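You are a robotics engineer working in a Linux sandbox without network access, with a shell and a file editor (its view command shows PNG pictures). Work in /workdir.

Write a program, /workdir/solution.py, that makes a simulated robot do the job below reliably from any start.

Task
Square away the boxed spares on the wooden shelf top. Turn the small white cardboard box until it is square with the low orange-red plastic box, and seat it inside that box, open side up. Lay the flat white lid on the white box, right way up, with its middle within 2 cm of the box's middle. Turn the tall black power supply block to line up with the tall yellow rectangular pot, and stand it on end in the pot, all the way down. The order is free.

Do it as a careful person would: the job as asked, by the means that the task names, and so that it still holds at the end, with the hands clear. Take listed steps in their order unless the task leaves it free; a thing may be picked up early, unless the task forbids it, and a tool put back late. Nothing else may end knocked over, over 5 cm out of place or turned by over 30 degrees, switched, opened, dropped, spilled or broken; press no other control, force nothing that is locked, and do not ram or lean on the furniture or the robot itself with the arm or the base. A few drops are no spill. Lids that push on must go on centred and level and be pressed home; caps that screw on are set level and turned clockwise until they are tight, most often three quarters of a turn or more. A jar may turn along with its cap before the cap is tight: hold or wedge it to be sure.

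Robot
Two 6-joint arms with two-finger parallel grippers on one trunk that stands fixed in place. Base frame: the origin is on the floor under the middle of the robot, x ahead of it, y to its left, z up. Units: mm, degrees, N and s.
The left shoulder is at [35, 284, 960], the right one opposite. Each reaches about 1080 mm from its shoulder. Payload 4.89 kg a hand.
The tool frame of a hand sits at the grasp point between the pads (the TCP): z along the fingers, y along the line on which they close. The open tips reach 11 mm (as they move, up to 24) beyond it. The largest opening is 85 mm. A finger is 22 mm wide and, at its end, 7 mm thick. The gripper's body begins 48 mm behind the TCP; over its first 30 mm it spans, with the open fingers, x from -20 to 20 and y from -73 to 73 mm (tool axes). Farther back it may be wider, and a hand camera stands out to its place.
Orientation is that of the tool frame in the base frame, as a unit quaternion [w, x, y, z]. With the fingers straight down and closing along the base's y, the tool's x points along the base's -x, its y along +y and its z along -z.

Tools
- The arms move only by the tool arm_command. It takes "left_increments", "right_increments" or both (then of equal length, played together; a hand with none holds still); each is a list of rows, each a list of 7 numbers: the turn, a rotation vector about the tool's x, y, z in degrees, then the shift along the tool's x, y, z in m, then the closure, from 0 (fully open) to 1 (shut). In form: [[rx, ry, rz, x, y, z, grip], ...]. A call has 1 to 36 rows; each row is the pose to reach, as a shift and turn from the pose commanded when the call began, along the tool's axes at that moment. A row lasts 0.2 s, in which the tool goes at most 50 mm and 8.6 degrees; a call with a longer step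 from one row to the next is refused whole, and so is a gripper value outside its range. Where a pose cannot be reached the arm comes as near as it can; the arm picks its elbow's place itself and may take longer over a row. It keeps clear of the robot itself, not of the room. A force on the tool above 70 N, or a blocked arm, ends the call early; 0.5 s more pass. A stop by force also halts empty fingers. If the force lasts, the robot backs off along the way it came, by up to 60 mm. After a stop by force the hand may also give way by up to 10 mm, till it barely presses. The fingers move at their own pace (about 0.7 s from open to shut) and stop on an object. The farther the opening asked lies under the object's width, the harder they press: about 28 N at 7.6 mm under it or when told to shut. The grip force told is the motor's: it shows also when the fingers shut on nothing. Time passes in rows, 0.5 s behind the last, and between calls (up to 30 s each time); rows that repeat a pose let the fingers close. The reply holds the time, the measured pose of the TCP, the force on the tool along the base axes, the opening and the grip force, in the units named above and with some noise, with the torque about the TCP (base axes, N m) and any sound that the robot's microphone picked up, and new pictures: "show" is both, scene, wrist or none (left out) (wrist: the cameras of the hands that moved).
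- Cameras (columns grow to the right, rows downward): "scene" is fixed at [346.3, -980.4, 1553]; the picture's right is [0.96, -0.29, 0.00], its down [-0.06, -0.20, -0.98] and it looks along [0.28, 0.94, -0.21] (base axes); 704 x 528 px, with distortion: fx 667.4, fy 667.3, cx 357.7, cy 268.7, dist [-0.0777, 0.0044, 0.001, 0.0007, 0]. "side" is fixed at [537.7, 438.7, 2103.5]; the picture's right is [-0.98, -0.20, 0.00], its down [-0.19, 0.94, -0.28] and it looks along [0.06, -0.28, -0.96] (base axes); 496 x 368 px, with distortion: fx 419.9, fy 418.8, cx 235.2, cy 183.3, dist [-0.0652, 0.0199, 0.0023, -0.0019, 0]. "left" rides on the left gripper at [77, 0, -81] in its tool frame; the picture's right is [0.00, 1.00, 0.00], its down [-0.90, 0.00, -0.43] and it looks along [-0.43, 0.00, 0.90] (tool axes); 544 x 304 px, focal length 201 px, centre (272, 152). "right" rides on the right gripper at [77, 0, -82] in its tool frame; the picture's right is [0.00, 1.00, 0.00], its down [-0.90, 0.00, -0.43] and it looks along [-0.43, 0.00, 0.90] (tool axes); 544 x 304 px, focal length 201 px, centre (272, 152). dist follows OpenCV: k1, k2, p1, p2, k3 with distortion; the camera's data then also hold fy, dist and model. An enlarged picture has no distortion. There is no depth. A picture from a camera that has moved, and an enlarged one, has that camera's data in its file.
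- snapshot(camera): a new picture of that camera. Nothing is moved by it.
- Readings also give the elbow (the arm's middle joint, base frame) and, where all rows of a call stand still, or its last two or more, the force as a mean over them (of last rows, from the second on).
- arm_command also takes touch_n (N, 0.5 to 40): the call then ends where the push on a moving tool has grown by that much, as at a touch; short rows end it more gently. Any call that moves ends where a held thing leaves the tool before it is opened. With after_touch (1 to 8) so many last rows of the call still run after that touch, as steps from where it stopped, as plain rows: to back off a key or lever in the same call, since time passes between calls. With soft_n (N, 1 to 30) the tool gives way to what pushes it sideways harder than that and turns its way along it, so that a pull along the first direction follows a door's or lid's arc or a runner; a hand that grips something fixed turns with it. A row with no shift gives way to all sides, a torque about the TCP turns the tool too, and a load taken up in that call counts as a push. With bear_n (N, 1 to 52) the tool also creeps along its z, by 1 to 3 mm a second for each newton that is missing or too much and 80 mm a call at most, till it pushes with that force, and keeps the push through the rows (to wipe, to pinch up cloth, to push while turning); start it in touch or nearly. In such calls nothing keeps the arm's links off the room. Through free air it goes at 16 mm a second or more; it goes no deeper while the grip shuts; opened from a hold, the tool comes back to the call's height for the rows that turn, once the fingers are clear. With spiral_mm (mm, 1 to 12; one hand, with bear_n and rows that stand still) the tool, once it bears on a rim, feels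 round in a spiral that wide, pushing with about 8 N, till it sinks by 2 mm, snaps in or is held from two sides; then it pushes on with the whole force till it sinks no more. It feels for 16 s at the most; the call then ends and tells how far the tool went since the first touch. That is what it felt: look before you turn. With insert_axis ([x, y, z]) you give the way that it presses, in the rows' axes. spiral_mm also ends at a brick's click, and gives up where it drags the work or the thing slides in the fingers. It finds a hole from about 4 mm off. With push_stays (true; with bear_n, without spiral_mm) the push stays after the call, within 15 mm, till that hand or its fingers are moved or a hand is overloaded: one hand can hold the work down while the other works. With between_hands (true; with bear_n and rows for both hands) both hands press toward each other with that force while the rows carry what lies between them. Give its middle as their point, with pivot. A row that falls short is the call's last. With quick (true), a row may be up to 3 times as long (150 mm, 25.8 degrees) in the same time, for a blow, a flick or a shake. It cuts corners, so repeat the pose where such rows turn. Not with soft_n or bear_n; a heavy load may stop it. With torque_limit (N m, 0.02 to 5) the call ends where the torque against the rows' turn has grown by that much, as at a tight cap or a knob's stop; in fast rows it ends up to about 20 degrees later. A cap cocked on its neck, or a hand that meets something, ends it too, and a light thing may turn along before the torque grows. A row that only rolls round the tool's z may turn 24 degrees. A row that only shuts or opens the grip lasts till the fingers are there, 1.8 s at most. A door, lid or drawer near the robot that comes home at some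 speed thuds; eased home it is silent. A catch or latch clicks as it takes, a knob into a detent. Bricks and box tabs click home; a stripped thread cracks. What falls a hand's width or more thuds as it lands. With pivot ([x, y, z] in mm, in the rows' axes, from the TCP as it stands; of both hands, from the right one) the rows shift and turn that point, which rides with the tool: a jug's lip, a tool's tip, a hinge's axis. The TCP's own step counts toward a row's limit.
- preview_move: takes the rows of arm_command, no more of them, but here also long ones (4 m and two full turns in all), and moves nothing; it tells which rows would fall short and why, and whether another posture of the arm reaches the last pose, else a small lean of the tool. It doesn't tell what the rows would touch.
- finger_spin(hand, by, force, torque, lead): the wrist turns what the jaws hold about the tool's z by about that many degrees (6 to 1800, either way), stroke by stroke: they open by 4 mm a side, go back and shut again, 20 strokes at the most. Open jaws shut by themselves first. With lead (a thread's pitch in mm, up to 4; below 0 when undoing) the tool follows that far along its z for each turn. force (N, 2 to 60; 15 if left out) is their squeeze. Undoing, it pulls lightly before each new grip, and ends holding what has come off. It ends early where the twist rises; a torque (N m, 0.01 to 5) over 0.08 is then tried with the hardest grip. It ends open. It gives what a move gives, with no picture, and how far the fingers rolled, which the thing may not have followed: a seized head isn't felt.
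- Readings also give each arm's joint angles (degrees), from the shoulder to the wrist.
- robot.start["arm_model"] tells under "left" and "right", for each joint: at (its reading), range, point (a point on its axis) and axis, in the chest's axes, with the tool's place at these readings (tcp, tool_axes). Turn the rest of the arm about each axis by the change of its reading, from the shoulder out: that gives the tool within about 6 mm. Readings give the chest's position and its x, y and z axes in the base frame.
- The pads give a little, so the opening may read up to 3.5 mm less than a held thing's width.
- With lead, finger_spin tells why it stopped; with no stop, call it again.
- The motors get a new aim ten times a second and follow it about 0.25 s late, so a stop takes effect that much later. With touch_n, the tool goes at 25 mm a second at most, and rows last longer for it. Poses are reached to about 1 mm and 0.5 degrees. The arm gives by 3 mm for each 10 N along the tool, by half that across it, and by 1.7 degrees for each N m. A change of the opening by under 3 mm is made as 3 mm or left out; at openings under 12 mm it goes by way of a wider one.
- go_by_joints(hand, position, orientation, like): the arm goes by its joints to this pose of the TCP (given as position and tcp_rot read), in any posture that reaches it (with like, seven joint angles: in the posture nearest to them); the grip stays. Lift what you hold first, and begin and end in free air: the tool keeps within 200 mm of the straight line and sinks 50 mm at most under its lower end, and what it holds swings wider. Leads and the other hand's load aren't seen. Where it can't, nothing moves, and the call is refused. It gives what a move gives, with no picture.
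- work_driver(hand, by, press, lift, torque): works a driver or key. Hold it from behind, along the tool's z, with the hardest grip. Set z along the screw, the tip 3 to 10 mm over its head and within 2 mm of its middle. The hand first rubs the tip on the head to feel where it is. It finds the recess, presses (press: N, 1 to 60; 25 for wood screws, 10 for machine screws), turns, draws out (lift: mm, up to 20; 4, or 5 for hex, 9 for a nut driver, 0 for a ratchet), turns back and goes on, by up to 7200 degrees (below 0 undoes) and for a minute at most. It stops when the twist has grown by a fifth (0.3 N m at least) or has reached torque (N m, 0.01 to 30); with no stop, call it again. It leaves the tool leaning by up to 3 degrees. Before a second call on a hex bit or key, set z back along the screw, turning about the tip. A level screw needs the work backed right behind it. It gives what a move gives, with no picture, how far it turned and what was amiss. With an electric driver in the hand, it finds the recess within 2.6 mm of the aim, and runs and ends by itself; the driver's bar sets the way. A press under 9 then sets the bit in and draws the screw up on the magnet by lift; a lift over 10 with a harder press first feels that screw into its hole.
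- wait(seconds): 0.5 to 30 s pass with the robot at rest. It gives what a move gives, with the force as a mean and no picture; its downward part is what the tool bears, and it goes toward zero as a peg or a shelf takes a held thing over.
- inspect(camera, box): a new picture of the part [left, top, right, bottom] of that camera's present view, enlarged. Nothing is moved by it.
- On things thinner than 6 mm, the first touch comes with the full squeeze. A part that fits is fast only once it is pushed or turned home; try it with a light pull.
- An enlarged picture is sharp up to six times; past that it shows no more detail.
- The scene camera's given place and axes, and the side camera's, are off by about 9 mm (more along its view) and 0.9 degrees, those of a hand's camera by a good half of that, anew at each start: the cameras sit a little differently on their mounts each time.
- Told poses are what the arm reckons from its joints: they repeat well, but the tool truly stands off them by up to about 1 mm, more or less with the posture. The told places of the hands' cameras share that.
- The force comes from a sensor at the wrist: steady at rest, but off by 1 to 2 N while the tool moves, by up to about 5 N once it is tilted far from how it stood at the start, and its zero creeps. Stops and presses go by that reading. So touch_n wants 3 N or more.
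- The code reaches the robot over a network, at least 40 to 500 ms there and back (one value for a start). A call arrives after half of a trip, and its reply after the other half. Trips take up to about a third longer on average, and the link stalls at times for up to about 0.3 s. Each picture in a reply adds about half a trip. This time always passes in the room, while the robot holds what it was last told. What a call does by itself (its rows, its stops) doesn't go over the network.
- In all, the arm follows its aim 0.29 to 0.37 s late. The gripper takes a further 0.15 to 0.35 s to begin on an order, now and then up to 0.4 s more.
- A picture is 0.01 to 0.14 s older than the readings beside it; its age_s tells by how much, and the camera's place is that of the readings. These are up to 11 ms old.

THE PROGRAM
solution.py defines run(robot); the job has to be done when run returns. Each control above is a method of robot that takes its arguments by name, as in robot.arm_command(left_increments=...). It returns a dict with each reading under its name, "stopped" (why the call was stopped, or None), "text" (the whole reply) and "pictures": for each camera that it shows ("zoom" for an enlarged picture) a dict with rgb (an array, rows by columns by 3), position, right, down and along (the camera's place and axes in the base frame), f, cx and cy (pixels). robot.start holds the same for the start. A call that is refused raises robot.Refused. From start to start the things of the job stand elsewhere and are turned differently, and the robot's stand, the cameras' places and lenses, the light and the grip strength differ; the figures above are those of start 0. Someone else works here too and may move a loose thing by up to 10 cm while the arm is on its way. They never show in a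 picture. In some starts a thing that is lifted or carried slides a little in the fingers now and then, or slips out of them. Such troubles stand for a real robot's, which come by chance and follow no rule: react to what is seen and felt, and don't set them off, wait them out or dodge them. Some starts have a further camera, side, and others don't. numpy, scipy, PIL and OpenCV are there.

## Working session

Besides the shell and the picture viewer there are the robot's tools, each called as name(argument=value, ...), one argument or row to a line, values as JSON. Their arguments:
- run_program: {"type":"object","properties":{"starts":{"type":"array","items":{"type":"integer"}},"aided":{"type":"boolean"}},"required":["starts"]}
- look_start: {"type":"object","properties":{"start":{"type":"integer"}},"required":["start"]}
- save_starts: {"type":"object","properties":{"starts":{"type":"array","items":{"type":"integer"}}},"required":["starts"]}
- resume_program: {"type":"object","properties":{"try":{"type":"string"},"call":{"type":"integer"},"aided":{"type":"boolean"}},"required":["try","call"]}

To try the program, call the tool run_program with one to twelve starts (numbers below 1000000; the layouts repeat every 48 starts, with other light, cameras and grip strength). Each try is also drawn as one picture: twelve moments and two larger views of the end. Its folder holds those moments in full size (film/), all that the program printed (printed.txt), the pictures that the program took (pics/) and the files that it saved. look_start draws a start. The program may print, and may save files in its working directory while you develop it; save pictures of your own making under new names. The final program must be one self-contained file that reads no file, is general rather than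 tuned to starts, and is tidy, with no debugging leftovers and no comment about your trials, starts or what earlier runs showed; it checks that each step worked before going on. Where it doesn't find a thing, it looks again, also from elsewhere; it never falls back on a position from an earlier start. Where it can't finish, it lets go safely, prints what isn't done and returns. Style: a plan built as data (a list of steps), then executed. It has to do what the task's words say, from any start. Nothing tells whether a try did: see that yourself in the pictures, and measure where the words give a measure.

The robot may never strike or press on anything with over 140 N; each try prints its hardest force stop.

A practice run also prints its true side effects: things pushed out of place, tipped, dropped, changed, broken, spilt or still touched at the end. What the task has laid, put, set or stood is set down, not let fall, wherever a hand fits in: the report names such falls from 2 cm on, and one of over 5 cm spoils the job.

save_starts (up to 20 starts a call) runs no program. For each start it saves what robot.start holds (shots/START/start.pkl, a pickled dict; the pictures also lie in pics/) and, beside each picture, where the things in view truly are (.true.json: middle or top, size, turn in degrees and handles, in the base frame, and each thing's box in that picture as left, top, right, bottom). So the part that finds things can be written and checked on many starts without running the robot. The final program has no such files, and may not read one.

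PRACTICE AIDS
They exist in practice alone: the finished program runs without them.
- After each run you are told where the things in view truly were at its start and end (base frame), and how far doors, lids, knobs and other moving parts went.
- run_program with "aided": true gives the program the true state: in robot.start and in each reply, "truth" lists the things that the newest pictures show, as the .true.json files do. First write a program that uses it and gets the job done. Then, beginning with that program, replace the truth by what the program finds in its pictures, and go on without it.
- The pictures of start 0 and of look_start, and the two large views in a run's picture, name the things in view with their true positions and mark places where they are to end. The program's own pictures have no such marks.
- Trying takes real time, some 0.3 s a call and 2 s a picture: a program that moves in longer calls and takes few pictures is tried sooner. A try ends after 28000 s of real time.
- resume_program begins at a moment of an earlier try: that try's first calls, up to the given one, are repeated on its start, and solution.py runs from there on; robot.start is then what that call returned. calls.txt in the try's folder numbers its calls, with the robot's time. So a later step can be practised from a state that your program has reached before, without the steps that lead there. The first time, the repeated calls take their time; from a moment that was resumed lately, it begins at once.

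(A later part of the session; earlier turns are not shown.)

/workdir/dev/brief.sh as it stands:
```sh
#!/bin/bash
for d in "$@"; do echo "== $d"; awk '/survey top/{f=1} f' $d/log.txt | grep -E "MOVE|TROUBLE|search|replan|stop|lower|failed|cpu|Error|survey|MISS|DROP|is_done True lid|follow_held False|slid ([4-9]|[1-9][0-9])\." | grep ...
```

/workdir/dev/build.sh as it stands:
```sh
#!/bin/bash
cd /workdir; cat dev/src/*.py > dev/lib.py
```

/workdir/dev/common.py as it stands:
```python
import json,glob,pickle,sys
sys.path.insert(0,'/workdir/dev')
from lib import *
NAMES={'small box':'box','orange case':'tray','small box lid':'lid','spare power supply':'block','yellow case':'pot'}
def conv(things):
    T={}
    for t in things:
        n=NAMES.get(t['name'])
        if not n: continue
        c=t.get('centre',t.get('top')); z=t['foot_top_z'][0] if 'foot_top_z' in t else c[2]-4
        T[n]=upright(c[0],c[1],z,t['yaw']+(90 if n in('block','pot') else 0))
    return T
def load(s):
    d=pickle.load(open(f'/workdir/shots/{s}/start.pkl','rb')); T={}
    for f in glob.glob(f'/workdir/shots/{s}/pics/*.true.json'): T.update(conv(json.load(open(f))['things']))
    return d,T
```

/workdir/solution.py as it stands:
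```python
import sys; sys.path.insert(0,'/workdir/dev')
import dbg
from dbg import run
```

run_program(
  starts=[18,27,28,29,30,32,33],
  aided=true,
)

```text
start 18: the program crashed; ended at 150 s after 114 calls; force stops 0; side effects: none; picture: runs/016_start18/film.png
truly, at the start (base frame, mm): small box middle [566.0, 222.0, 1142.0], turned 158.0 degrees; orange case top [726.0, 191.0, 1104.0], turned 45.0 degrees; small box lid middle [620.0, 366.0, 1105.0], turned 15.0 degrees; spare power supply middle [882.0, -57.0, 1197.0], turned 59.0 degrees; yellow case top [785.0, 54.0, 1104.0], turned -58.0 degrees
truly, at the end (base frame, mm): small box middle [566.0, 222.0, 1142.0], turned 158.0 degrees; orange case top [726.0, 191.0, 1104.0], turned 45.0 degrees; small box lid middle [620.0, 366.0, 1105.0], turned 15.0 degrees; spare power supply middle [785.0, 54.0, 1201.0], turned 122.0 degrees; yellow case top [785.0, 54.0, 1104.0], turned -58.0 degrees; storage pot middle [785.0, 54.0, 1165.0], turned -58.0 degrees; plastic box middle [726.0, 191.0, 1127.0], turned 45.0 degrees; empty spool middle [924.0, 305.0, 1255.0], turned 155.0 degrees; empty spool middle [834.0, 480.0, 1199.0], turned -149.0 degrees; empty spool middle [957.0, 304.0, 1193.0], turned 55.0 degrees; empty spool middle [952.0, 305.0, 1131.0], turned -25.0 degrees; electronics case middle [1081.0, 21.0, 1130.0], turned 31.0 degrees
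Traceback (most recent call last):
  File "/workdir/dev/dbg.py", line 87, in run
    try: lib.run(R)
         ~~~~~~~^^^
  File "/workdir/dev/lib.py", line 1837, in run
    if step.thing not in done and (step.after is None or step.after in done) and job.perform(step):
                                                                                 ~~~~~~~~~~~^^^^^^
  File "/workdir/dev/lib.py", line 1643, in perform
    done = self.is_done(step)
  File "/workdir/dev/dbg.py", line 40, in w
    try: r=o(s,*a,**k)
           ~^^^^^^^^^^
  File "/workdir/dev/lib.py", line 1634, in is_done
    self.eyes.locate([step.thing, step.target])
    ~~~~~~~~~~~~~~~~^^^^^^^^^^^^^^^^^^^^^^^^^^^
  File "/workdir/dev/lib.py", line 1520, in locate
    self.find_again(self.confirm(names, RESTING))
                    ~~~~~~~~~~~~^^^^^^^^^^^^^^^^
  File "/workdir/dev/lib.py", line 1516, in confirm
    seen = self.check({name: self.room.things[name] for name in names}, resting)
  File "/workdir/dev/dbg.py", line 40, in w
    try: r=o(s,*a,**k)
           ~^^^^^^^^^^
  File "/workdir/dev/lib.py", line 1500, in check
    names = [*guesses, *["lid"] * (lidded and "lid" not in guesses)]
                        ~~~~~~~~^~~~~~~~~~~~~~~~~~~~~~~~~~~~~~~~~~~
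TypeError: can't multiply sequence by non-int of type 'numpy.bool'

start 27: the program crashed; ended at 169 s after 107 calls; force stops 0; side effects: none; picture: runs/016_start27/film.png
truly, at the start (base frame, mm): small box middle [566.0, 21.0, 1142.0], turned -6.0 degrees; orange case top [764.0, -44.0, 1104.0], turned -38.0 degrees; small box lid middle [627.0, 244.0, 1105.0], turned 15.0 degrees; spare power supply middle [776.0, -220.0, 1197.0], turned 145.0 degrees; yellow case top [868.0, -135.0, 1104.0], turned -45.0 degrees
truly, at the end (base frame, mm): small box middle [566.0, 21.0, 1142.0], turned -6.0 degrees; orange case top [764.0, -44.0, 1104.0], turned -38.0 degrees; small box lid middle [627.0, 244.0, 1105.0], turned 15.0 degrees; spare power supply middle [866.0, -134.0, 1201.0], turned 136.0 degrees; yellow case top [868.0, -135.0, 1104.0], turned -45.0 degrees; storage pot middle [868.0, -135.0, 1165.0], turned -45.0 degrees; plastic box middle [764.0, -44.0, 1127.0], turned -38.0 degrees; empty spool middle [924.0, 93.0, 1255.0], turned 155.0 degrees; electronics case middle [1081.0, -191.0, 1130.0], turned 31.0 degrees; empty spool middle [957.0, 92.0, 1193.0], turned 55.0 degrees; empty spool middle [952.0, 93.0, 1131.0], turned -25.0 degrees; empty spool middle [834.0, 268.0, 1199.0], turned -149.0 degrees; printed clip middle [1121.0, 38.0, 1163.0], turned 122.0 degrees; printed clip middle [1121.0, 38.0, 1129.0], turned 118.0 degrees; printed clip middle [1140.0, 50.0, 1163.0], turned 125.0 degrees; printed clip middle [1152.0, 30.0, 1146.0], turned 34.0 degrees
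Traceback (most recent call last):
  File "/workdir/dev/dbg.py", line 87, in run
    try: lib.run(R)
         ~~~~~~~^^^
  File "/workdir/dev/lib.py", line 1837, in run
    if step.thing not in done and (step.after is None or step.after in done) and job.perform(step):
                                                                                 ~~~~~~~~~~~^^^^^^
  File "/workdir/dev/lib.py", line 1643, in perform
    done = self.is_done(step)
  File "/workdir/dev/dbg.py", line 40, in w
    try: r=o(s,*a,**k)
           ~^^^^^^^^^^
  File "/workdir/dev/lib.py", line 1634, in is_done
    self.eyes.locate([step.thing, step.target])
    ~~~~~~~~~~~~~~~~^^^^^^^^^^^^^^^^^^^^^^^^^^^
  File "/workdir/dev/lib.py", line 1520, in locate
    self.find_again(self.confirm(names, RESTING))
                    ~~~~~~~~~~~~^^^^^^^^^^^^^^^^
  File "/workdir/dev/lib.py", line 1516, in confirm
    seen = self.check({name: self.room.things[name] for name in names}, resting)
  File "/workdir/dev/dbg.py", line 40, in w
    try: r=o(s,*a,**k)
           ~^^^^^^^^^^
  File "/workdir/dev/lib.py", line 1500, in check
    names = [*guesses, *["lid"] * (lidded and "lid" not in guesses)]
                        ~~~~~~~~^~~~~~~~~~~~~~~~~~~~~~~~~~~~~~~~~~~
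TypeError: can't multiply sequence by non-int of type 'numpy.bool'

start 28: the program crashed; ended at 148 s after 95 calls; force stops 0; side effects: none; picture: runs/016_start28/film.png
truly, at the start (base frame, mm): small box middle [748.0, 118.0, 1142.0], turned -105.0 degrees; orange case top [814.0, -111.0, 1104.0], turned -125.0 degrees; small box lid middle [689.0, 266.0, 1105.0], turned 15.0 degrees; spare power supply middle [869.0, -278.0, 1197.0], turned 120.0 degrees; yellow case top [970.0, -184.0, 1104.0], turned 144.0 degrees
truly, at the end (base frame, mm): small box middle [748.0, 118.0, 1142.0], turned -105.0 degrees; orange case top [814.0, -111.0, 1104.0], turned -125.0 degrees; small box lid middle [689.0, 266.0, 1105.0], turned 15.0 degrees; spare power supply middle [969.0, -183.0, 1201.0], turned 143.0 degrees; yellow case top [969.0, -184.0, 1104.0], turned 144.0 degrees; storage pot middle [969.0, -184.0, 1165.0], turned 144.0 degrees; plastic box middle [814.0, -111.0, 1127.0], turned -125.0 degrees; empty spool middle [994.0, 93.0, 1255.0], turned 155.0 degrees; electronics case middle [1152.0, -191.0, 1130.0], turned 31.0 degrees; empty spool middle [1028.0, 92.0, 1193.0], turned 55.0 degrees; empty spool middle [1023.0, 93.0, 1131.0], turned -25.0 degrees; empty spool middle [905.0, 268.0, 1199.0], turned -149.0 degrees; insulating tape middle [860.0, -266.0, 909.0], turned -45.0 degrees; printed clip middle [1191.0, 38.0, 1163.0], turned 122.0 degrees; printed clip middle [1191.0, 38.0, 1129.0], turned 118.0 degrees; printed clip middle [1211.0, 50.0, 1163.0], turned 125.0 degrees
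Traceback (most recent call last):
  File "/workdir/dev/dbg.py", line 87, in run
    try: lib.run(R)
         ~~~~~~~^^^
  File "/workdir/dev/lib.py", line 1837, in run
    if step.thing not in done and (step.after is None or step.after in done) and job.perform(step):
                                                                                 ~~~~~~~~~~~^^^^^^
  File "/workdir/dev/lib.py", line 1643, in perform
    done = self.is_done(step)
  File "/workdir/dev/dbg.py", line 40, in w
    try: r=o(s,*a,**k)
           ~^^^^^^^^^^
  File "/workdir/dev/lib.py", line 1634, in is_done
    self.eyes.locate([step.thing, step.target])
    ~~~~~~~~~~~~~~~~^^^^^^^^^^^^^^^^^^^^^^^^^^^
  File "/workdir/dev/lib.py", line 1520, in locate
    self.find_again(self.confirm(names, RESTING))
                    ~~~~~~~~~~~~^^^^^^^^^^^^^^^^
  File "/workdir/dev/lib.py", line 1516, in confirm
    seen = self.check({name: self.room.things[name] for name in names}, resting)
  File "/workdir/dev/dbg.py", line 40, in w
    try: r=o(s,*a,**k)
           ~^^^^^^^^^^
  File "/workdir/dev/lib.py", line 1500, in check
    names = [*guesses, *["lid"] * (lidded and "lid" not in guesses)]
                        ~~~~~~~~^~~~~~~~~~~~~~~~~~~~~~~~~~~~~~~~~~~
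TypeError: can't multiply sequence by non-int of type 'numpy.bool'

start 29: the program crashed; ended at 189 s after 140 calls; force stops 0; side effects: none; picture: runs/016_start29/film.png
truly, at the start (base frame, mm): small box middle [573.0, 128.0, 1142.0], turned -69.0 degrees; orange case top [775.0, 47.0, 1104.0], turned -63.0 degrees; small box lid middle [559.0, 366.0, 1105.0], turned 15.0 degrees; spare power supply middle [784.0, -169.0, 1197.0], turned -144.0 degrees; yellow case top [902.0, -45.0, 1104.0], turned -47.0 degrees
truly, at the end (base frame, mm): small box middle [573.0, 128.0, 1142.0], turned -69.0 degrees; orange case top [775.0, 47.0, 1104.0], turned -63.0 degrees; small box lid middle [559.0, 366.0, 1105.0], turned 15.0 degrees; spare power supply middle [901.0, -45.0, 1201.0], turned -46.0 degrees; yellow case top [902.0, -45.0, 1104.0], turned -47.0 degrees; storage pot middle [902.0, -45.0, 1165.0], turned -47.0 degrees; plastic box middle [775.0, 47.0, 1127.0], turned -63.0 degrees; electronics case middle [1081.0, -50.0, 1130.0], turned 31.0 degrees; empty spool middle [924.0, 234.0, 1255.0], turned 155.0 degrees; empty spool middle [957.0, 234.0, 1193.0], turned 55.0 degrees; empty spool middle [952.0, 234.0, 1131.0], turned -25.0 degrees; printed clip middle [1120.0, 179.0, 1163.0], turned 122.0 degrees; empty spool middle [834.0, 410.0, 1199.0], turned -149.0 degrees; printed clip middle [1120.0, 179.0, 1129.0], turned 118.0 degrees; printed clip middle [1140.0, 191.0, 1163.0], turned 125.0 degrees; printed clip middle [1152.0, 171.0, 1146.0], turned 34.0 degrees
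Traceback (most recent call last):
  File "/workdir/dev/dbg.py", line 87, in run
    try: lib.run(R)
         ~~~~~~~^^^
  File "/workdir/dev/lib.py", line 1837, in run
    if step.thing not in done and (step.after is None or step.after in done) and job.perform(step):
                                                                                 ~~~~~~~~~~~^^^^^^
  File "/workdir/dev/lib.py", line 1643, in perform
    done = self.is_done(step)
  File "/workdir/dev/dbg.py", line 40, in w
    try: r=o(s,*a,**k)
           ~^^^^^^^^^^
  File "/workdir/dev/lib.py", line 1634, in is_done
    self.eyes.locate([step.thing, step.target])
    ~~~~~~~~~~~~~~~~^^^^^^^^^^^^^^^^^^^^^^^^^^^
  File "/workdir/dev/lib.py", line 1520, in locate
    self.find_again(self.confirm(names, RESTING))
                    ~~~~~~~~~~~~^^^^^^^^^^^^^^^^
  File "/workdir/dev/lib.py", line 1516, in confirm
    seen = self.check({name: self.room.things[name] for name in names}, resting)
  File "/workdir/dev/dbg.py", line 40, in w
    try: r=o(s,*a,**k)
           ~^^^^^^^^^^
  File "/workdir/dev/lib.py", line 1500, in check
    names = [*guesses, *["lid"] * (lidded and "lid" not in guesses)]
                        ~~~~~~~~^~~~~~~~~~~~~~~~~~~~~~~~~~~~~~~~~~~
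TypeError: can't multiply sequence by non-int of type 'numpy.bool'

start 30: the program crashed; ended at 156 s after 116 calls; force stops 0; side effects: none; picture: runs/016_start30/film.png
truly, at the start (base frame, mm): small box middle [791.0, 89.0, 1142.0], turned -25.0 degrees; orange case top [800.0, -46.0, 1104.0], turned 9.0 degrees; small box lid middle [820.0, 229.0, 1105.0], turned -30.0 degrees; spare power supply middle [659.0, -39.0, 1197.0], turned -170.0 degrees; yellow case top [746.0, -228.0, 1104.0], turned 132.0 degrees
truly, at the end (base frame, mm): small box middle [791.0, 89.0, 1142.0], turned -25.0 degrees; orange case top [800.0, -46.0, 1104.0], turned 9.0 degrees; small box lid middle [820.0, 229.0, 1105.0], turned -30.0 degrees; spare power supply middle [745.0, -228.0, 1201.0], turned 133.0 degrees; yellow case top [746.0, -228.0, 1104.0], turned 132.0 degrees; storage pot middle [746.0, -228.0, 1165.0], turned 132.0 degrees; plastic box middle [800.0, -46.0, 1127.0], turned 9.0 degrees; electronics case middle [929.0, -400.0, 1130.0], turned -14.0 degrees; empty spool middle [1019.0, -88.0, 1255.0], turned 110.0 degrees; empty spool middle [1042.0, -112.0, 1193.0], turned 10.0 degrees; empty spool middle [1039.0, -108.0, 1131.0], turned -70.0 degrees; printed clip middle [1119.0, -266.0, 1163.0], turned 77.0 degrees
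Traceback (most recent call last):
  File "/workdir/dev/dbg.py", line 87, in run
    try: lib.run(R)
         ~~~~~~~^^^
  File "/workdir/dev/lib.py", line 1837, in run
    if step.thing not in done and (step.after is None or step.after in done) and job.perform(step):
                                                                                 ~~~~~~~~~~~^^^^^^
  File "/workdir/dev/lib.py", line 1643, in perform
    done = self.is_done(step)
  File "/workdir/dev/dbg.py", line 40, in w
    try: r=o(s,*a,**k)
           ~^^^^^^^^^^
  File "/workdir/dev/lib.py", line 1634, in is_done
    self.eyes.locate([step.thing, step.target])
    ~~~~~~~~~~~~~~~~^^^^^^^^^^^^^^^^^^^^^^^^^^^
  File "/workdir/dev/lib.py", line 1520, in locate
    self.find_again(self.confirm(names, RESTING))
                    ~~~~~~~~~~~~^^^^^^^^^^^^^^^^
  File "/workdir/dev/lib.py", line 1516, in confirm
    seen = self.check({name: self.room.things[name] for name in names}, resting)
  File "/workdir/dev/dbg.py", line 40, in w
    try: r=o(s,*a,**k)
           ~^^^^^^^^^^
  File "/workdir/dev/lib.py", line 1500, in check
    names = [*guesses, *["lid"] * (lidded and "lid" not in guesses)]
                        ~~~~~~~~^~~~~~~~~~~~~~~~~~~~~~~~~~~~~~~~~~~
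TypeError: can't multiply sequence by non-int of type 'numpy.bool'

start 32: the program crashed; ended at 119 s after 100 calls; force stops 0; side effects: none; picture: runs/016_start32/film.png
truly, at the start (base frame, mm): small box middle [543.0, -346.0, 1142.0], turned 126.0 degrees; orange case top [509.0, -534.0, 1104.0], turned -26.0 degrees; small box lid middle [690.0, -162.0, 1105.0], turned -30.0 degrees; spare power supply middle [425.0, -715.0, 1197.0], turned -144.0 degrees; yellow case top [591.0, -695.0, 1104.0], turned -90.0 degrees; plastic box middle [509.0, -534.0, 1127.0], turned -26.0 degrees
truly, at the end (base frame, mm): small box middle [543.0, -346.0, 1142.0], turned 126.0 degrees; orange case top [509.0, -534.0, 1104.0], turned -26.0 degrees; small box lid middle [690.0, -162.0, 1105.0], turned -30.0 degrees; spare power supply middle [592.0, -694.0, 1201.0], turned -91.0 degrees; yellow case top [591.0, -695.0, 1104.0], turned -90.0 degrees; storage pot middle [591.0, -695.0, 1165.0], turned -90.0 degrees; empty spool middle [769.0, -538.0, 1255.0], turned 110.0 degrees; plastic box middle [509.0, -534.0, 1127.0], turned -26.0 degrees; electronics case middle [679.0, -850.0, 1130.0], turned -14.0 degrees; empty spool middle [792.0, -562.0, 1193.0], turned 10.0 degrees; empty spool middle [789.0, -558.0, 1131.0], turned -70.0 degrees; printed clip middle [869.0, -716.0, 1163.0], turned 77.0 degrees; printed clip middle [869.0, -716.0, 1129.0], turned 73.0 degrees; printed clip middle [891.0, -721.0, 1163.0], turned 80.0 degrees; printed clip middle [886.0, -744.0, 1146.0], turned -11.0 degrees; printed clip middle [891.0, -721.0, 1146.0], turned -16.0 degrees
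Traceback (most recent call last):
  File "/workdir/dev/dbg.py", line 87, in run
    try: lib.run(R)
         ~~~~~~~^^^
  File "/workdir/dev/lib.py", line 1837, in run
    if step.thing not in done and (step.after is None or step.after in done) and job.perform(step):
                                                                                 ~~~~~~~~~~~^^^^^^
  File "/workdir/dev/lib.py", line 1643, in perform
    done = self.is_done(step)
  File "/workdir/dev/dbg.py", line 40, in w
    try: r=o(s,*a,**k)
           ~^^^^^^^^^^
  File "/workdir/dev/lib.py", line 1634, in is_done
    self.eyes.locate([step.thing, step.target])
    ~~~~~~~~~~~~~~~~^^^^^^^^^^^^^^^^^^^^^^^^^^^
  File "/workdir/dev/lib.py", line 1520, in locate
    self.find_again(self.confirm(names, RESTING))
                    ~~~~~~~~~~~~^^^^^^^^^^^^^^^^
  File "/workdir/dev/lib.py", line 1516, in confirm
    seen = self.check({name: self.room.things[name] for name in names}, resting)
  File "/workdir/dev/dbg.py", line 40, in w
    try: r=o(s,*a,**k)
           ~^^^^^^^^^^
  File "/workdir/dev/lib.py", line 1500, in check
    names = [*guesses, *["lid"] * (lidded and "lid" not in guesses)]
                        ~~~~~~~~^~~~~~~~~~~~~~~~~~~~~~~~~~~~~~~~~~~
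TypeError: can't multiply sequence by non-int of type 'numpy.bool'

start 33: the program crashed; ended at 189 s after 113 calls; force stops 0; side effects: none; picture: runs/016_start33/film.png
truly, at the start (base frame, mm): small box middle [566.0, 196.0, 1142.0], turned -33.0 degrees; orange case top [746.0, 92.0, 1104.0], turned -135.0 degrees; small box lid middle [527.0, 349.0, 1105.0], turned 15.0 degrees; spare power supply middle [757.0, -65.0, 1197.0], turned 5.0 degrees; yellow case top [910.0, -3.0, 1104.0], turned -45.0 degrees; plastic box middle [746.0, 92.0, 1127.0], turned -135.0 degrees
truly, at the end (base frame, mm): small box middle [566.0, 196.0, 1142.0], turned -33.0 degrees; orange case top [746.0, 92.0, 1104.0], turned -135.0 degrees; small box lid middle [527.0, 349.0, 1105.0], turned 15.0 degrees; spare power supply middle [909.0, -3.0, 1201.0], turned -44.0 degrees; yellow case top [909.0, -3.0, 1104.0], turned -45.0 degrees; storage pot middle [909.0, -3.0, 1165.0], turned -45.0 degrees; plastic box middle [746.0, 92.0, 1127.0], turned -135.0 degrees; electronics case middle [1081.0, -50.0, 1130.0], turned 31.0 degrees; empty spool middle [924.0, 234.0, 1255.0], turned 155.0 degrees; empty spool middle [957.0, 234.0, 1193.0], turned 55.0 degrees; empty spool middle [952.0, 234.0, 1131.0], turned -25.0 degrees; printed clip middle [1120.0, 179.0, 1163.0], turned 122.0 degrees; empty spool middle [834.0, 410.0, 1199.0], turned -149.0 degrees; printed clip middle [1120.0, 179.0, 1129.0], turned 118.0 degrees; printed clip middle [1140.0, 191.0, 1163.0], turned 125.0 degrees; printed clip middle [1152.0, 171.0, 1146.0], turned 34.0 degrees
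Traceback (most recent call last):
  File "/workdir/dev/dbg.py", line 87, in run
    try: lib.run(R)
         ~~~~~~~^^^
  File "/workdir/dev/lib.py", line 1837, in run
    if step.thing not in done and (step.after is None or step.after in done) and job.perform(step):
                                                                                 ~~~~~~~~~~~^^^^^^
  File "/workdir/dev/lib.py", line 1643, in perform
    done = self.is_done(step)
  File "/workdir/dev/dbg.py", line 40, in w
    try: r=o(s,*a,**k)
           ~^^^^^^^^^^
  File "/workdir/dev/lib.py", line 1634, in is_done
    self.eyes.locate([step.thing, step.target])
    ~~~~~~~~~~~~~~~~^^^^^^^^^^^^^^^^^^^^^^^^^^^
  File "/workdir/dev/lib.py", line 1520, in locate
    self.find_again(self.confirm(names, RESTING))
                    ~~~~~~~~~~~~^^^^^^^^^^^^^^^^
  File "/workdir/dev/lib.py", line 1516, in confirm
    seen = self.check({name: self.room.things[name] for name in names}, resting)
  File "/workdir/dev/dbg.py", line 40, in w
    try: r=o(s,*a,**k)
           ~^^^^^^^^^^
  File "/workdir/dev/lib.py", line 1500, in check
    names = [*guesses, *["lid"] * (lidded and "lid" not in guesses)]
                        ~~~~~~~~^~~~~~~~~~~~~~~~~~~~~~~~~~~~~~~~~~~
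TypeError: can't multiply sequence by non-int of type 'numpy.bool'
```

```bash
cd /workdir && python - <<'E'
import re
p='dev/src/70_eyes.py'; s=open(p).read()
s=s.replace('''        names = [*guesses, *["lid"] * (lidded and "lid" not in guesses)]
''','''        names = [*guesses, "lid"] if lidded and "lid" not in guesses else [*guesses]
''')
open(p,'w').write(s)
E
dev/build.sh; rm -rf runs/016*; python -m pyflakes dev/lib.py 2>&1 | head
```

```text
python3.13: No module named pyflakes
```

run_program(
  starts=[18,27],
  aided=true,
)

```text
start 18: the program ran to its end; ended at 258 s after 259 calls; force stops 0; side effects: none; picture: runs/017_start18/film.png
truly, at the start (base frame, mm): small box middle [566.0, 222.0, 1142.0], turned 158.0 degrees; orange case top [726.0, 191.0, 1104.0], turned 45.0 degrees; small box lid middle [620.0, 366.0, 1105.0], turned 15.0 degrees; spare power supply middle [882.0, -57.0, 1197.0], turned 59.0 degrees; yellow case top [785.0, 54.0, 1104.0], turned -58.0 degrees
truly, at the end (base frame, mm): small box middle [727.0, 190.0, 1146.0], turned -135.0 degrees; orange case top [726.0, 190.0, 1104.0], turned 45.0 degrees; small box lid middle [728.0, 191.0, 1186.0], turned 45.0 degrees; spare power supply middle [785.0, 54.0, 1201.0], turned 122.0 degrees; yellow case top [785.0, 54.0, 1104.0], turned -58.0 degrees

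start 27: the program ran to its end; ended at 307 s after 236 calls; force stops 0; side effects: none; picture: runs/017_start27/film.png
truly, at the start (base frame, mm): small box middle [566.0, 21.0, 1142.0], turned -6.0 degrees; orange case top [764.0, -44.0, 1104.0], turned -38.0 degrees; small box lid middle [627.0, 244.0, 1105.0], turned 15.0 degrees; spare power supply middle [776.0, -220.0, 1197.0], turned 145.0 degrees; yellow case top [868.0, -135.0, 1104.0], turned -45.0 degrees
truly, at the end (base frame, mm): small box middle [764.0, -44.0, 1146.0], turned -38.0 degrees; orange case top [764.0, -44.0, 1104.0], turned -38.0 degrees; small box lid middle [763.0, -44.0, 1186.0], turned -38.0 degrees; spare power supply middle [867.0, -134.0, 1201.0], turned 135.0 degrees; yellow case top [868.0, -135.0, 1104.0], turned -45.0 degrees
```

```bash
cd /workdir && dev/brief.sh runs/017_start18 runs/017_start27; grep -h " ev" runs/017_start*/log.txt | cut -c1-220
```

```text
== runs/017_start18
#48 survey top 1099.5 t=81.0
MOVE block pot r t60 b18 z183 l0 h154 e16 c16.4 allow 0
#80 follow_held True llrsd block s0.87/325.0 d0.8(-0.0 1.2 -0.5) pot s0.94/305.0 d0.6(-0.4 0.0 -1.3) -> (-0.0 1.2 -0.5) slid 10.8 0.5
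#80 replan r t61 b18 z193 l0 h154 e16 c16.4
#108 lower [-0.3  0.3  1.2]
MOVE box tray l t10 b0 z78 l0 h79 e34 c1.1 allow 0
#188 lower [ 0.8 -0.1 -0.1]
MOVE lid box l t5 b2 z22 l0 h36 e35 c1.4 allow 0
#238 lower [-0.3  0.   4.1]
#245 is_done True lid true [-1.4 -0.   0. ] y0 t0 seen [-0.2 -0.3  0.2] t0.1
#257 is_done True lid true [-1.4 -0.   0. ] y0 t0 seen [-0.2 -0.2 -0.3] t0.2
cpu 25 pics 184 rss 294
== runs/017_start27
#46 survey top 1099.9 t=91.4
MOVE block pot r t60 b18 z183 l0 h154 e34 c5.9 allow 0
#74 follow_held True lrssd block s0.82/328.0 d0.8(-0.2 0.7 -0.5) pot s0.93/285.0 d0.7(-0.7 0.0 -1.2) -> (-0.2 0.7 -0.5) slid 6.5 0.6
#74 replan r t61 b19 z190 l0 h154 e34 c5.9
#94 lower [0.3 0.4 1.1]
MOVE box tray l t30 b0 z79 l0 h79 e36 c1.7 allow 0
#155 follow_held True lrsd box s0.90/287.0 d0.7(0.4 -0.8 1.1) tray s0.81/201.0 d0.6(1.1 -0.5 1.0) -> (0.4 -0.8 1.1) slid 4.5 1.5
#172 lower [-0.6  0.1 -0.1]
MOVE lid box l t25 b2 z24 l0 h36 e30 c2.9 allow 0
#215 lower [-0.2 -0.   0.2]
#222 is_done True lid true [-0.8 -0.6  0. ] y0 t0 seen [-0.2 -0.1 -0. ] t0.2
#234 is_done True lid true [-0.8 -0.6  0. ] y0 t0 seen [ 0.2 -0.2 -0.1] t0.2
cpu 24 pics 162 rss 292
#201 check ok lrrsdd lid s0.85/245.0 d0.7(-0.4 0.1 0.4 y0.1 t0.0/0) box s0.94/162.0 d0.6(0.3 -0.2 1.2 y0.2 t0.1/0) ev0.95
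#208 check ok lrsd lid s0.83/200.0 d0.7(-0.4 0.2 0.5 y0.1 t0.1/0) ev0.89
#213 check ok lrsd lid s0.81/165.0 d0.7(-0.6 0.1 0.5 y0.1 t0.1/0) ev0.82
#245 check ok lrsd lid s0.88/187.0 d0.8(-1.1 -0.1 1.4 y-0.2 t0.1/0) box s0.78/35.0 d0.7(-0.0 0.5 1.1 y0.2 t0.1/0) ev0.94
#253 check ok lrsd box s0.75/32.0 d0.7(-0.1 0.8 1.2 y0.3 t0.1/0) tray s0.84/222.0 d0.7(-0.2 0.9 0.8 y0.1 t0.1/0) lid s0.92/128.0 d0.8(-1.1 0.2 0.8 y-0.2 t0.4/0) ev0.94
#257 check ok lrsd lid s0.91/134.0 d0.8(-1.1 0.0 0.9 y-0.2 t0.2/0) box s0.77/33.0 d0.7(-0.1 0.7 1.2 y0.3 t0.1/0) ev0.94
#185 check ok lrssdd lid s0.87/83.0 d0.9(1.1 -0.1 0.9 y0.1 t0.0/0) box s0.94/180.0 d0.7(0.6 -0.5 1.5 y-0.0 t0.1/0) ev0.86
#191 check ok lsd lid s0.94/180.0 d0.7(0.8 -0.1 1.0 y-0.0 t0.1/0) ev0.90
#195 check ok lsd lid s0.83/148.0 d0.7(0.7 -0.2 1.0 y-0.0 t0.1/0) ev0.85
#222 check ok lrsd lid s0.90/232.0 d0.9(1.1 -0.4 1.5 y0.0 t0.3/0) box s0.74/32.0 d0.8(-0.3 -0.4 1.5 y-0.1 t0.1/0) ev0.90
#230 check ok lrsd box s0.79/38.0 d0.7(-0.2 -0.5 1.5 y-0.4 t0.1/0) tray s0.79/246.0 d0.7(0.7 -0.3 1.1 y-0.1 t0.2/0) lid s0.87/175.0 d1.1(0.3 0.4 1.2 y-0.0 t0.4/0) ev0.91
#234 check ok lrsd lid s0.90/202.0 d1.1(0.6 -0.0 1.4 y-0.0 t0.3/0) box s0.76/31.0 d0.9(-0.5 -0.3 1.5 y-0.1 t0.1/0) ev0.90
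```

run_program(
  starts=[28,29,30,32,33,34,35],
  aided=true,
)

```text
start 28: the program ran to its end; ended at 274 s after 239 calls; force stops 0; side effects: none; picture: runs/018_start28/film.png
truly, at the start (base frame, mm): small box middle [748.0, 118.0, 1142.0], turned -105.0 degrees; orange case top [814.0, -111.0, 1104.0], turned -125.0 degrees; small box lid middle [689.0, 266.0, 1105.0], turned 15.0 degrees; spare power supply middle [869.0, -278.0, 1197.0], turned 120.0 degrees; yellow case top [970.0, -184.0, 1104.0], turned 144.0 degrees
truly, at the end (base frame, mm): small box middle [815.0, -110.0, 1146.0], turned -125.0 degrees; orange case top [814.0, -111.0, 1104.0], turned -125.0 degrees; small box lid middle [814.0, -111.0, 1186.0], turned 55.0 degrees; spare power supply middle [969.0, -184.0, 1201.0], turned 143.0 degrees; yellow case top [969.0, -184.0, 1104.0], turned 144.0 degrees

start 29: the program ran to its end; ended at 344 s after 320 calls; force stops 0; side effects: none; picture: runs/018_start29/film.png
truly, at the start (base frame, mm): small box middle [573.0, 128.0, 1142.0], turned -69.0 degrees; orange case top [775.0, 47.0, 1104.0], turned -63.0 degrees; small box lid middle [559.0, 366.0, 1105.0], turned 15.0 degrees; spare power supply middle [784.0, -169.0, 1197.0], turned -144.0 degrees; yellow case top [902.0, -45.0, 1104.0], turned -47.0 degrees
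truly, at the end (base frame, mm): small box middle [775.0, 47.0, 1146.0], turned -63.0 degrees; orange case top [775.0, 47.0, 1104.0], turned -63.0 degrees; small box lid middle [775.0, 47.0, 1186.0], turned 117.0 degrees; spare power supply middle [902.0, -45.0, 1201.0], turned -46.0 degrees; yellow case top [902.0, -45.0, 1104.0], turned -47.0 degrees
lay the lid on the white box: the white lid is not seen where it was

start 30: the program ran to its end; ended at 265 s after 241 calls; force stops 0; side effects: none; picture: runs/018_start30/film.png
truly, at the start (base frame, mm): small box middle [791.0, 89.0, 1142.0], turned -25.0 degrees; orange case top [800.0, -46.0, 1104.0], turned 9.0 degrees; small box lid middle [820.0, 229.0, 1105.0], turned -30.0 degrees; spare power supply middle [659.0, -39.0, 1197.0], turned -170.0 degrees; yellow case top [746.0, -228.0, 1104.0], turned 132.0 degrees
truly, at the end (base frame, mm): small box middle [801.0, -46.0, 1146.0], turned 9.0 degrees; orange case top [800.0, -46.0, 1104.0], turned 9.0 degrees; small box lid middle [801.0, -46.0, 1186.0], turned 9.0 degrees; spare power supply middle [746.0, -228.0, 1201.0], turned 132.0 degrees; yellow case top [746.0, -228.0, 1104.0], turned 132.0 degrees

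start 32: the program ran to its end; ended at 250 s after 252 calls; force stops 0; side effects: none; picture: runs/018_start32/film.png
truly, at the start (base frame, mm): small box middle [543.0, -346.0, 1142.0], turned 126.0 degrees; orange case top [509.0, -534.0, 1104.0], turned -26.0 degrees; small box lid middle [690.0, -162.0, 1105.0], turned -30.0 degrees; spare power supply middle [425.0, -715.0, 1197.0], turned -144.0 degrees; yellow case top [591.0, -695.0, 1104.0], turned -90.0 degrees; plastic box middle [509.0, -534.0, 1127.0], turned -26.0 degrees
truly, at the end (base frame, mm): small box middle [509.0, -534.0, 1146.0], turned 154.0 degrees; orange case top [509.0, -534.0, 1104.0], turned -26.0 degrees; small box lid middle [510.0, -534.0, 1186.0], turned -26.0 degrees; spare power supply middle [591.0, -695.0, 1201.0], turned -90.0 degrees; yellow case top [591.0, -695.0, 1104.0], turned -90.0 degrees; plastic box middle [509.0, -534.0, 1127.0], turned -26.0 degrees; storage pot middle [591.0, -695.0, 1165.0], turned -90.0 degrees

start 33: the program ran to its end; ended at 360 s after 251 calls; force stops 0; side effects: none; picture: runs/018_start33/film.png
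truly, at the start (base frame, mm): small box middle [566.0, 196.0, 1142.0], turned -33.0 degrees; orange case top [746.0, 92.0, 1104.0], turned -135.0 degrees; small box lid middle [527.0, 349.0, 1105.0], turned 15.0 degrees; spare power supply middle [757.0, -65.0, 1197.0], turned 5.0 degrees; yellow case top [910.0, -3.0, 1104.0], turned -45.0 degrees; plastic box middle [746.0, 92.0, 1127.0], turned -135.0 degrees
truly, at the end (base frame, mm): small box middle [745.0, 92.0, 1146.0], turned 46.0 degrees; orange case top [746.0, 92.0, 1104.0], turned -135.0 degrees; small box lid middle [746.0, 92.0, 1186.0], turned 46.0 degrees; spare power supply middle [909.0, -2.0, 1201.0], turned -44.0 degrees; yellow case top [909.0, -3.0, 1104.0], turned -45.0 degrees
seat the white box in the orange-red box: the white box is not seen where it was

start 34: the program ran to its end; ended at 312 s after 314 calls; force stops 0; side effects: none; picture: runs/018_start34/film.png
truly, at the start (base frame, mm): small box middle [561.0, 151.0, 1142.0], turned -137.0 degrees; orange case top [742.0, 41.0, 1104.0], turned 30.0 degrees; small box lid middle [531.0, 374.0, 1105.0], turned 15.0 degrees; spare power supply middle [825.0, -92.0, 1197.0], turned -134.0 degrees; yellow case top [910.0, -3.0, 1104.0], turned -45.0 degrees
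truly, at the end (base frame, mm): small box middle [742.0, 40.0, 1146.0], turned -149.0 degrees; orange case top [742.0, 40.0, 1104.0], turned 30.0 degrees; small box lid middle [742.0, 40.0, 1186.0], turned 31.0 degrees; spare power supply middle [910.0, -2.0, 1201.0], turned -44.0 degrees; yellow case top [910.0, -3.0, 1104.0], turned -45.0 degrees

start 35: the program ran to its end; ended at 290 s after 247 calls; force stops 0; side effects: none; picture: runs/018_start35/film.png
truly, at the start (base frame, mm): small box middle [625.0, 161.0, 1142.0], turned 114.0 degrees; orange case top [723.0, -55.0, 1104.0], turned -131.0 degrees; small box lid middle [546.0, 284.0, 1105.0], turned 15.0 degrees; spare power supply middle [832.0, -150.0, 1197.0], turned 174.0 degrees; yellow case top [910.0, -3.0, 1104.0], turned -45.0 degrees; plastic box middle [723.0, -55.0, 1127.0], turned -131.0 degrees
truly, at the end (base frame, mm): small box middle [722.0, -55.0, 1146.0], turned 49.0 degrees; orange case top [723.0, -55.0, 1104.0], turned -131.0 degrees; small box lid middle [722.0, -55.0, 1186.0], turned 49.0 degrees; spare power supply middle [910.0, -3.0, 1201.0], turned 135.0 degrees; yellow case top [909.0, -3.0, 1104.0], turned -45.0 degrees
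```

```bash
cd /workdir && dev/brief.sh runs/018_start*; grep -ho " ev[0-9.]*" runs/018_start*/log.txt | sort | uniq -c | head -8; cp solution.py dev/wrap.py; cp dev/lib.py solution.py
```

```text
== runs/018_start28
#49 survey top 1099.3 t=85.6
MOVE block pot r t75 b24 z160 l6 h159 e20 c10.9 allow 0
#88 lower [-0.2  0.1  1.5]
MOVE box tray r t35 b0 z79 l0 h79 e37 c1.9 allow 0
#157 lower [ 0.9  0.4 -0. ]
MOVE lid box r t35 b2 z24 l0 h36 e34 c3.4 allow 0
#218 lower [ 0.1 -0.1  3.4]
#225 is_done True lid true [ 1.4 -0.2  0. ] y0 t0 seen [-1.  -0.3  0.3] t0.1
#237 is_done True lid true [ 1.4 -0.2  0. ] y0 t0 seen [-0.9 -0.4  0.1] t0.2
cpu 26 pics 165 rss 302
== runs/018_start29
#47 survey top 1099.7 t=84.9
MOVE block None l t60 b18 z183 l0 h22 e46 c4.3 allow 0
#76 lower [0.1 0.4 1.2]
MOVE block pot r t85 b20 z164 l0 h154 e43 c5.8 allow 0
#140 lower [-0.8  0.1  1.2]
MOVE box tray l t30 b0 z79 l0 h79 e39 c1.8 allow 0
#210 lower [-0.1 -0.3 -0.5]
MOVE lid box l t25 b2 z24 l0 h36 e35 c3.0 allow 0
#229 check MISS {'lid'} lsd lid s0.00/168.0 d2.8(-60.7 49.0 0.2) ev0.91
#229 approach TROUBLE the white lid is not seen where it was
#239 check MISS {'lid'} llrsdd lid s0.00/182.0 d4.7(-61.0 43.7 0.2) box s0.94/155.0 d0.7(0.8 0.7 1.7) ev0.87
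#245 check MISS {'lid'} lrsd lid s0.01/249.0 d4.6(-69.0 41.3 0.2) ev0.88
#249 search lid 0.92 (0.9 0.2 0.5)
MOVE lid box l t-25 b2 z24 l0 h36 e35 c2.7 allow 0
#299 lower [-0.1 -0.3  3.9]
#306 is_done True lid true [0. 0. 0.] y0 t0 seen [0.1 0.2 0.2] t0.5
#318 is_done True lid true [0. 0. 0.] y0 t0 seen [ 0.1  0.4 -0.3] t0.6
cpu 33 pics 220 rss 303
== runs/018_start30
#50 survey top 1099.6 t=85.3
MOVE block pot r t40 b0 z181 l0 h154 e34 c2.6 allow 0
#109 lower [-0.5  0.5  1.6]
MOVE box tray l t45 b0 z78 l0 h79 e34 c1.9 allow 0
#171 lower [ 0.1 -0.1 -0.1]
MOVE lid box l t40 b4 z24 l0 h36 e33 c3.4 allow 0
#221 lower [0.3 0.6 3.7]
#228 is_done True lid true [0. 0. 0.] y0 t0 seen [-0.1 -0.1 -0.2] t0.2
#239 is_done True lid true [0. 0. 0.] y0 t0 seen [-0.1 -0.1 -0.2] t0.2
cpu 26 pics 167 rss 301
== runs/018_start32
#32 survey top 1100.5 t=57.2
MOVE block pot r t25 b0 z177 l0 h154 e38 c2.1 allow 0
#93 lower [-0.5  0.1  1.7]
MOVE box tray r t35 b0 z79 l0 h79 e98 c2.5 allow 0
#157 lower [ 0.5  0.3 -0.5]
MOVE lid box r t-5 b2 z22 l0 h36 e27 c7.2 allow 0
#231 lower [-0.1 -0.5  4.9]
#238 is_done True lid true [-0.9 -0.4  0. ] y0 t0 seen [-0.1  0.1  0.2] t0.2
#250 is_done True lid true [-0.9 -0.4  0. ] y0 t0 seen [-0.1  0.  -0.3] t0.6
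cpu 34 pics 179 rss 286
== runs/018_start33
#49 survey top 1099.8 t=104.2
MOVE block pot r t60 b28 z166 l6 h159 e28 c9.4 allow 0
#101 lower [-0.4  0.   0.5]
MOVE box tray l t35 b0 z79 l0 h79 e35 c1.8 allow 0
#120 check MISS {'box'} lrsd box s0.04/284.0 d1.3(-56.6 52.0 1.9)
#120 approach TROUBLE the white box is not seen where it was
#130 check MISS {'box'} lrrssd box s0.05/330.0 d1.5(-56.4 51.3 1.8) tray s0.80/302.0 d0.7(-1.6 -0.7 0.7)
#136 check MISS {'box'} lrsd box s0.05/359.0 d1.3(-57.9 48.8 1.9)
#140 search box 0.85 (-0.2 -0.2 0.1)
MOVE box tray l t30 b0 z79 l0 h79 e29 c1.8 allow 0
#183 lower [-0.1 -0.1 -0.3]
MOVE lid box l t25 b2 z24 l0 h36 e30 c2.9 allow 0
#230 lower [-0.1 -0.   2.4]
#237 is_done True lid true [ 0.7 -0.7  0. ] y0 t0 seen [-0.1  0.1  0. ] t0.2
#249 is_done True lid true [ 0.7 -0.7  0. ] y0 t0 seen [-0.1  0.1 -0.1] t0.2
cpu 28 pics 171 rss 302
== runs/018_start34
#45 survey top 1099.7 t=86.3
MOVE block None l t45 b0 z183 l0 h22 e24 c6.6 allow 0
#110 lower [0.  0.  0.1]
MOVE block pot r t70 b22 z179 l6 h159 e33 c8.6 allow 0
#162 lower [0.2 0.1 1.7]
MOVE box tray r t25 b0 z79 l0 h79 e34 c1.6 allow 0
#231 lower [-0.  -0.1 -0.3]
MOVE lid box l t25 b2 z24 l0 h36 e31 c2.9 allow 0
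#293 lower [-1.  -0.2  4. ]
#300 is_done True lid true [0. 0. 0.] y0 t0 seen [-0.6 -0.1  0.1] t0.2
#312 is_done True lid true [0. 0. 0.] y0 t0 seen [-0.  -0.1 -0.1] t0.0
cpu 33 pics 218 rss 295
== runs/018_start35
#50 survey top 1099.9 t=87.1
MOVE block pot r t60 b28 z166 l6 h159 e27 c9.6 allow 0
#93 lower [ 0.3 -0.2  1.8]
MOVE box tray r t40 b0 z79 l0 h79 e32 c2.0 allow 0
#162 lower [-0.2  0.3  0.5]
MOVE lid box r t20 b4 z24 l0 h36 e28 c2.8 allow 0
#226 lower [0.3 0.2 3.7]
#233 is_done True lid true [0. 0. 0.] y0 t0 seen [ 0.   0.  -0.1] t0.2
#245 is_done True lid true [0. 0. 0.] y0 t0 seen [-0.   0.1 -0.3] t0.3
cpu 29 pics 173 rss 305
      1  ev0.73
      2  ev0.76
      2  ev0.78
      1  ev0.79
      1  ev0.80
      2  ev0.83
      2  ev0.84
      3  ev0.85
```

run_program(
  starts=[2],
)

```text
start 2: the program ran to its end; ended at 458 s after 350 calls; force stops 0; side effects: none; picture: runs/019_start2/film.png
truly, at the start (base frame, mm): small box middle [689.0, 263.0, 1142.0], turned -39.0 degrees; orange case top [670.0, 38.0, 1104.0], turned 58.0 degrees; small box lid middle [666.0, 425.0, 1105.0], turned 15.0 degrees; spare power supply middle [769.0, -188.0, 1197.0], turned -156.0 degrees; yellow case top [849.0, -86.0, 1104.0], turned -71.0 degrees; plastic box middle [670.0, 38.0, 1127.0], turned 58.0 degrees
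truly, at the end (base frame, mm): small box middle [670.0, 37.0, 1146.0], turned 57.0 degrees; orange case top [670.0, 38.0, 1104.0], turned 58.0 degrees; small box lid middle [670.0, 37.0, 1186.0], turned 57.0 degrees; spare power supply middle [849.0, -86.0, 1201.0], turned -72.0 degrees; yellow case top [849.0, -86.0, 1104.0], turned -71.0 degrees
stand the power supply in the yellow pot: the power supply has slid too far in the fingers
stand the power supply in the yellow pot: the power supply has slid too far in the fingers
```

```bash
cd /workdir && cp solution.py dev/fallback1.py; cp dev/wrap.py solution.py; grep -E " ev0\.(7|80)" runs/018_start*/log.txt | cut -c1-220; cat dev/replay.py; ls runs/018_start28 | head -20
```

```text
runs/018_start29/log.txt:#260 check ok lrsd lid s0.92/209.0 d0.6(0.9 0.0 0.8 y-0.2 t0.0/0) ev0.76
runs/018_start29/log.txt:#265 check ok lrsd lid s0.84/147.0 d0.6(0.9 -0.2 0.9 y-0.3 t0.1/0) ev0.73
runs/018_start30/log.txt:#196 check ok lrsd lid s0.86/170.0 d0.7(0.1 1.5 1.0 y-0.0 t0.0/0) ev0.79
runs/018_start32/log.txt:#181 check ok lrs lid s0.88/172.0 d0.7(0.3 -0.7 0.4 y-0.0 t0.0/0) ev0.78
runs/018_start33/log.txt:#205 check ok lsd lid s0.72/132.0 d0.8(-1.9 -0.8 1.4 y0.1 t0.0/0) ev0.80
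runs/018_start34/log.txt:#253 check ok lsd lid s0.88/130.0 d0.8(-0.4 -0.2 0.8 y0.0 t0.1/0) ev0.76
runs/018_start35/log.txt:#186 check ok lrsd lid s0.82/195.0 d0.7(-0.9 0.4 0.9 y0.0 t0.1/0) ev0.78
from common import *
from surv import tile,draw
def loadrec(run):
    f=open(f'/workdir/runs/{run}/rec.pkl','rb'); o=[]
    try:
        while True: o.append(pickle.load(f))
    except EOFError: return o[0] if isinstance(o[0],list) else o
def state(log,i):
    r={}
    for n,k,o in log[:i+1]: r.update(o)
    return r
def truthat(log,i):
    T={}
    for n,k,o in log[:i+1]:
        if o.get('truth'): T.update(conv(o['truth']))
    return T
def views(log,idx,cal=None):
    arms={h:Arm(log[0][2],h) for h in HANDS}; out=[]
    for i in idx:
        n,k,o=log[i]
        if n not in('inspect','snapshot'): continue
        r=state(log,i)
        sp=np.vstack([whole_arm(arms[h],np.array(r[f'{h}_joint angles'])[MOVING_JOINTS],r[f'{h}_gripper_width'])[0] for h in HANDS])
        pic=o['pictures']['zoom' if n=='inspect' else k['camera']]
        w=wood_colour(log[0][2]['pictures'][k['camera']]['rgb'].astype(np.float32))
        out.append(View(k['camera'],pic,sp,WOOD if w is None else w))
    if cal: cal.apply(out)
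    return out
def burst(log,i):
    j=i
    while log[j-1][0] in('inspect','snapshot') and i-j<7: j-=1
    return range(j,i+1)
def room(run): return pickle.load(open(f'/workdir/runs/{run}/room.pkl','rb'))
calls.txt
film
film.png
log.txt
pics
printed.txt
rec.pkl
room.pkl
solution.py
```

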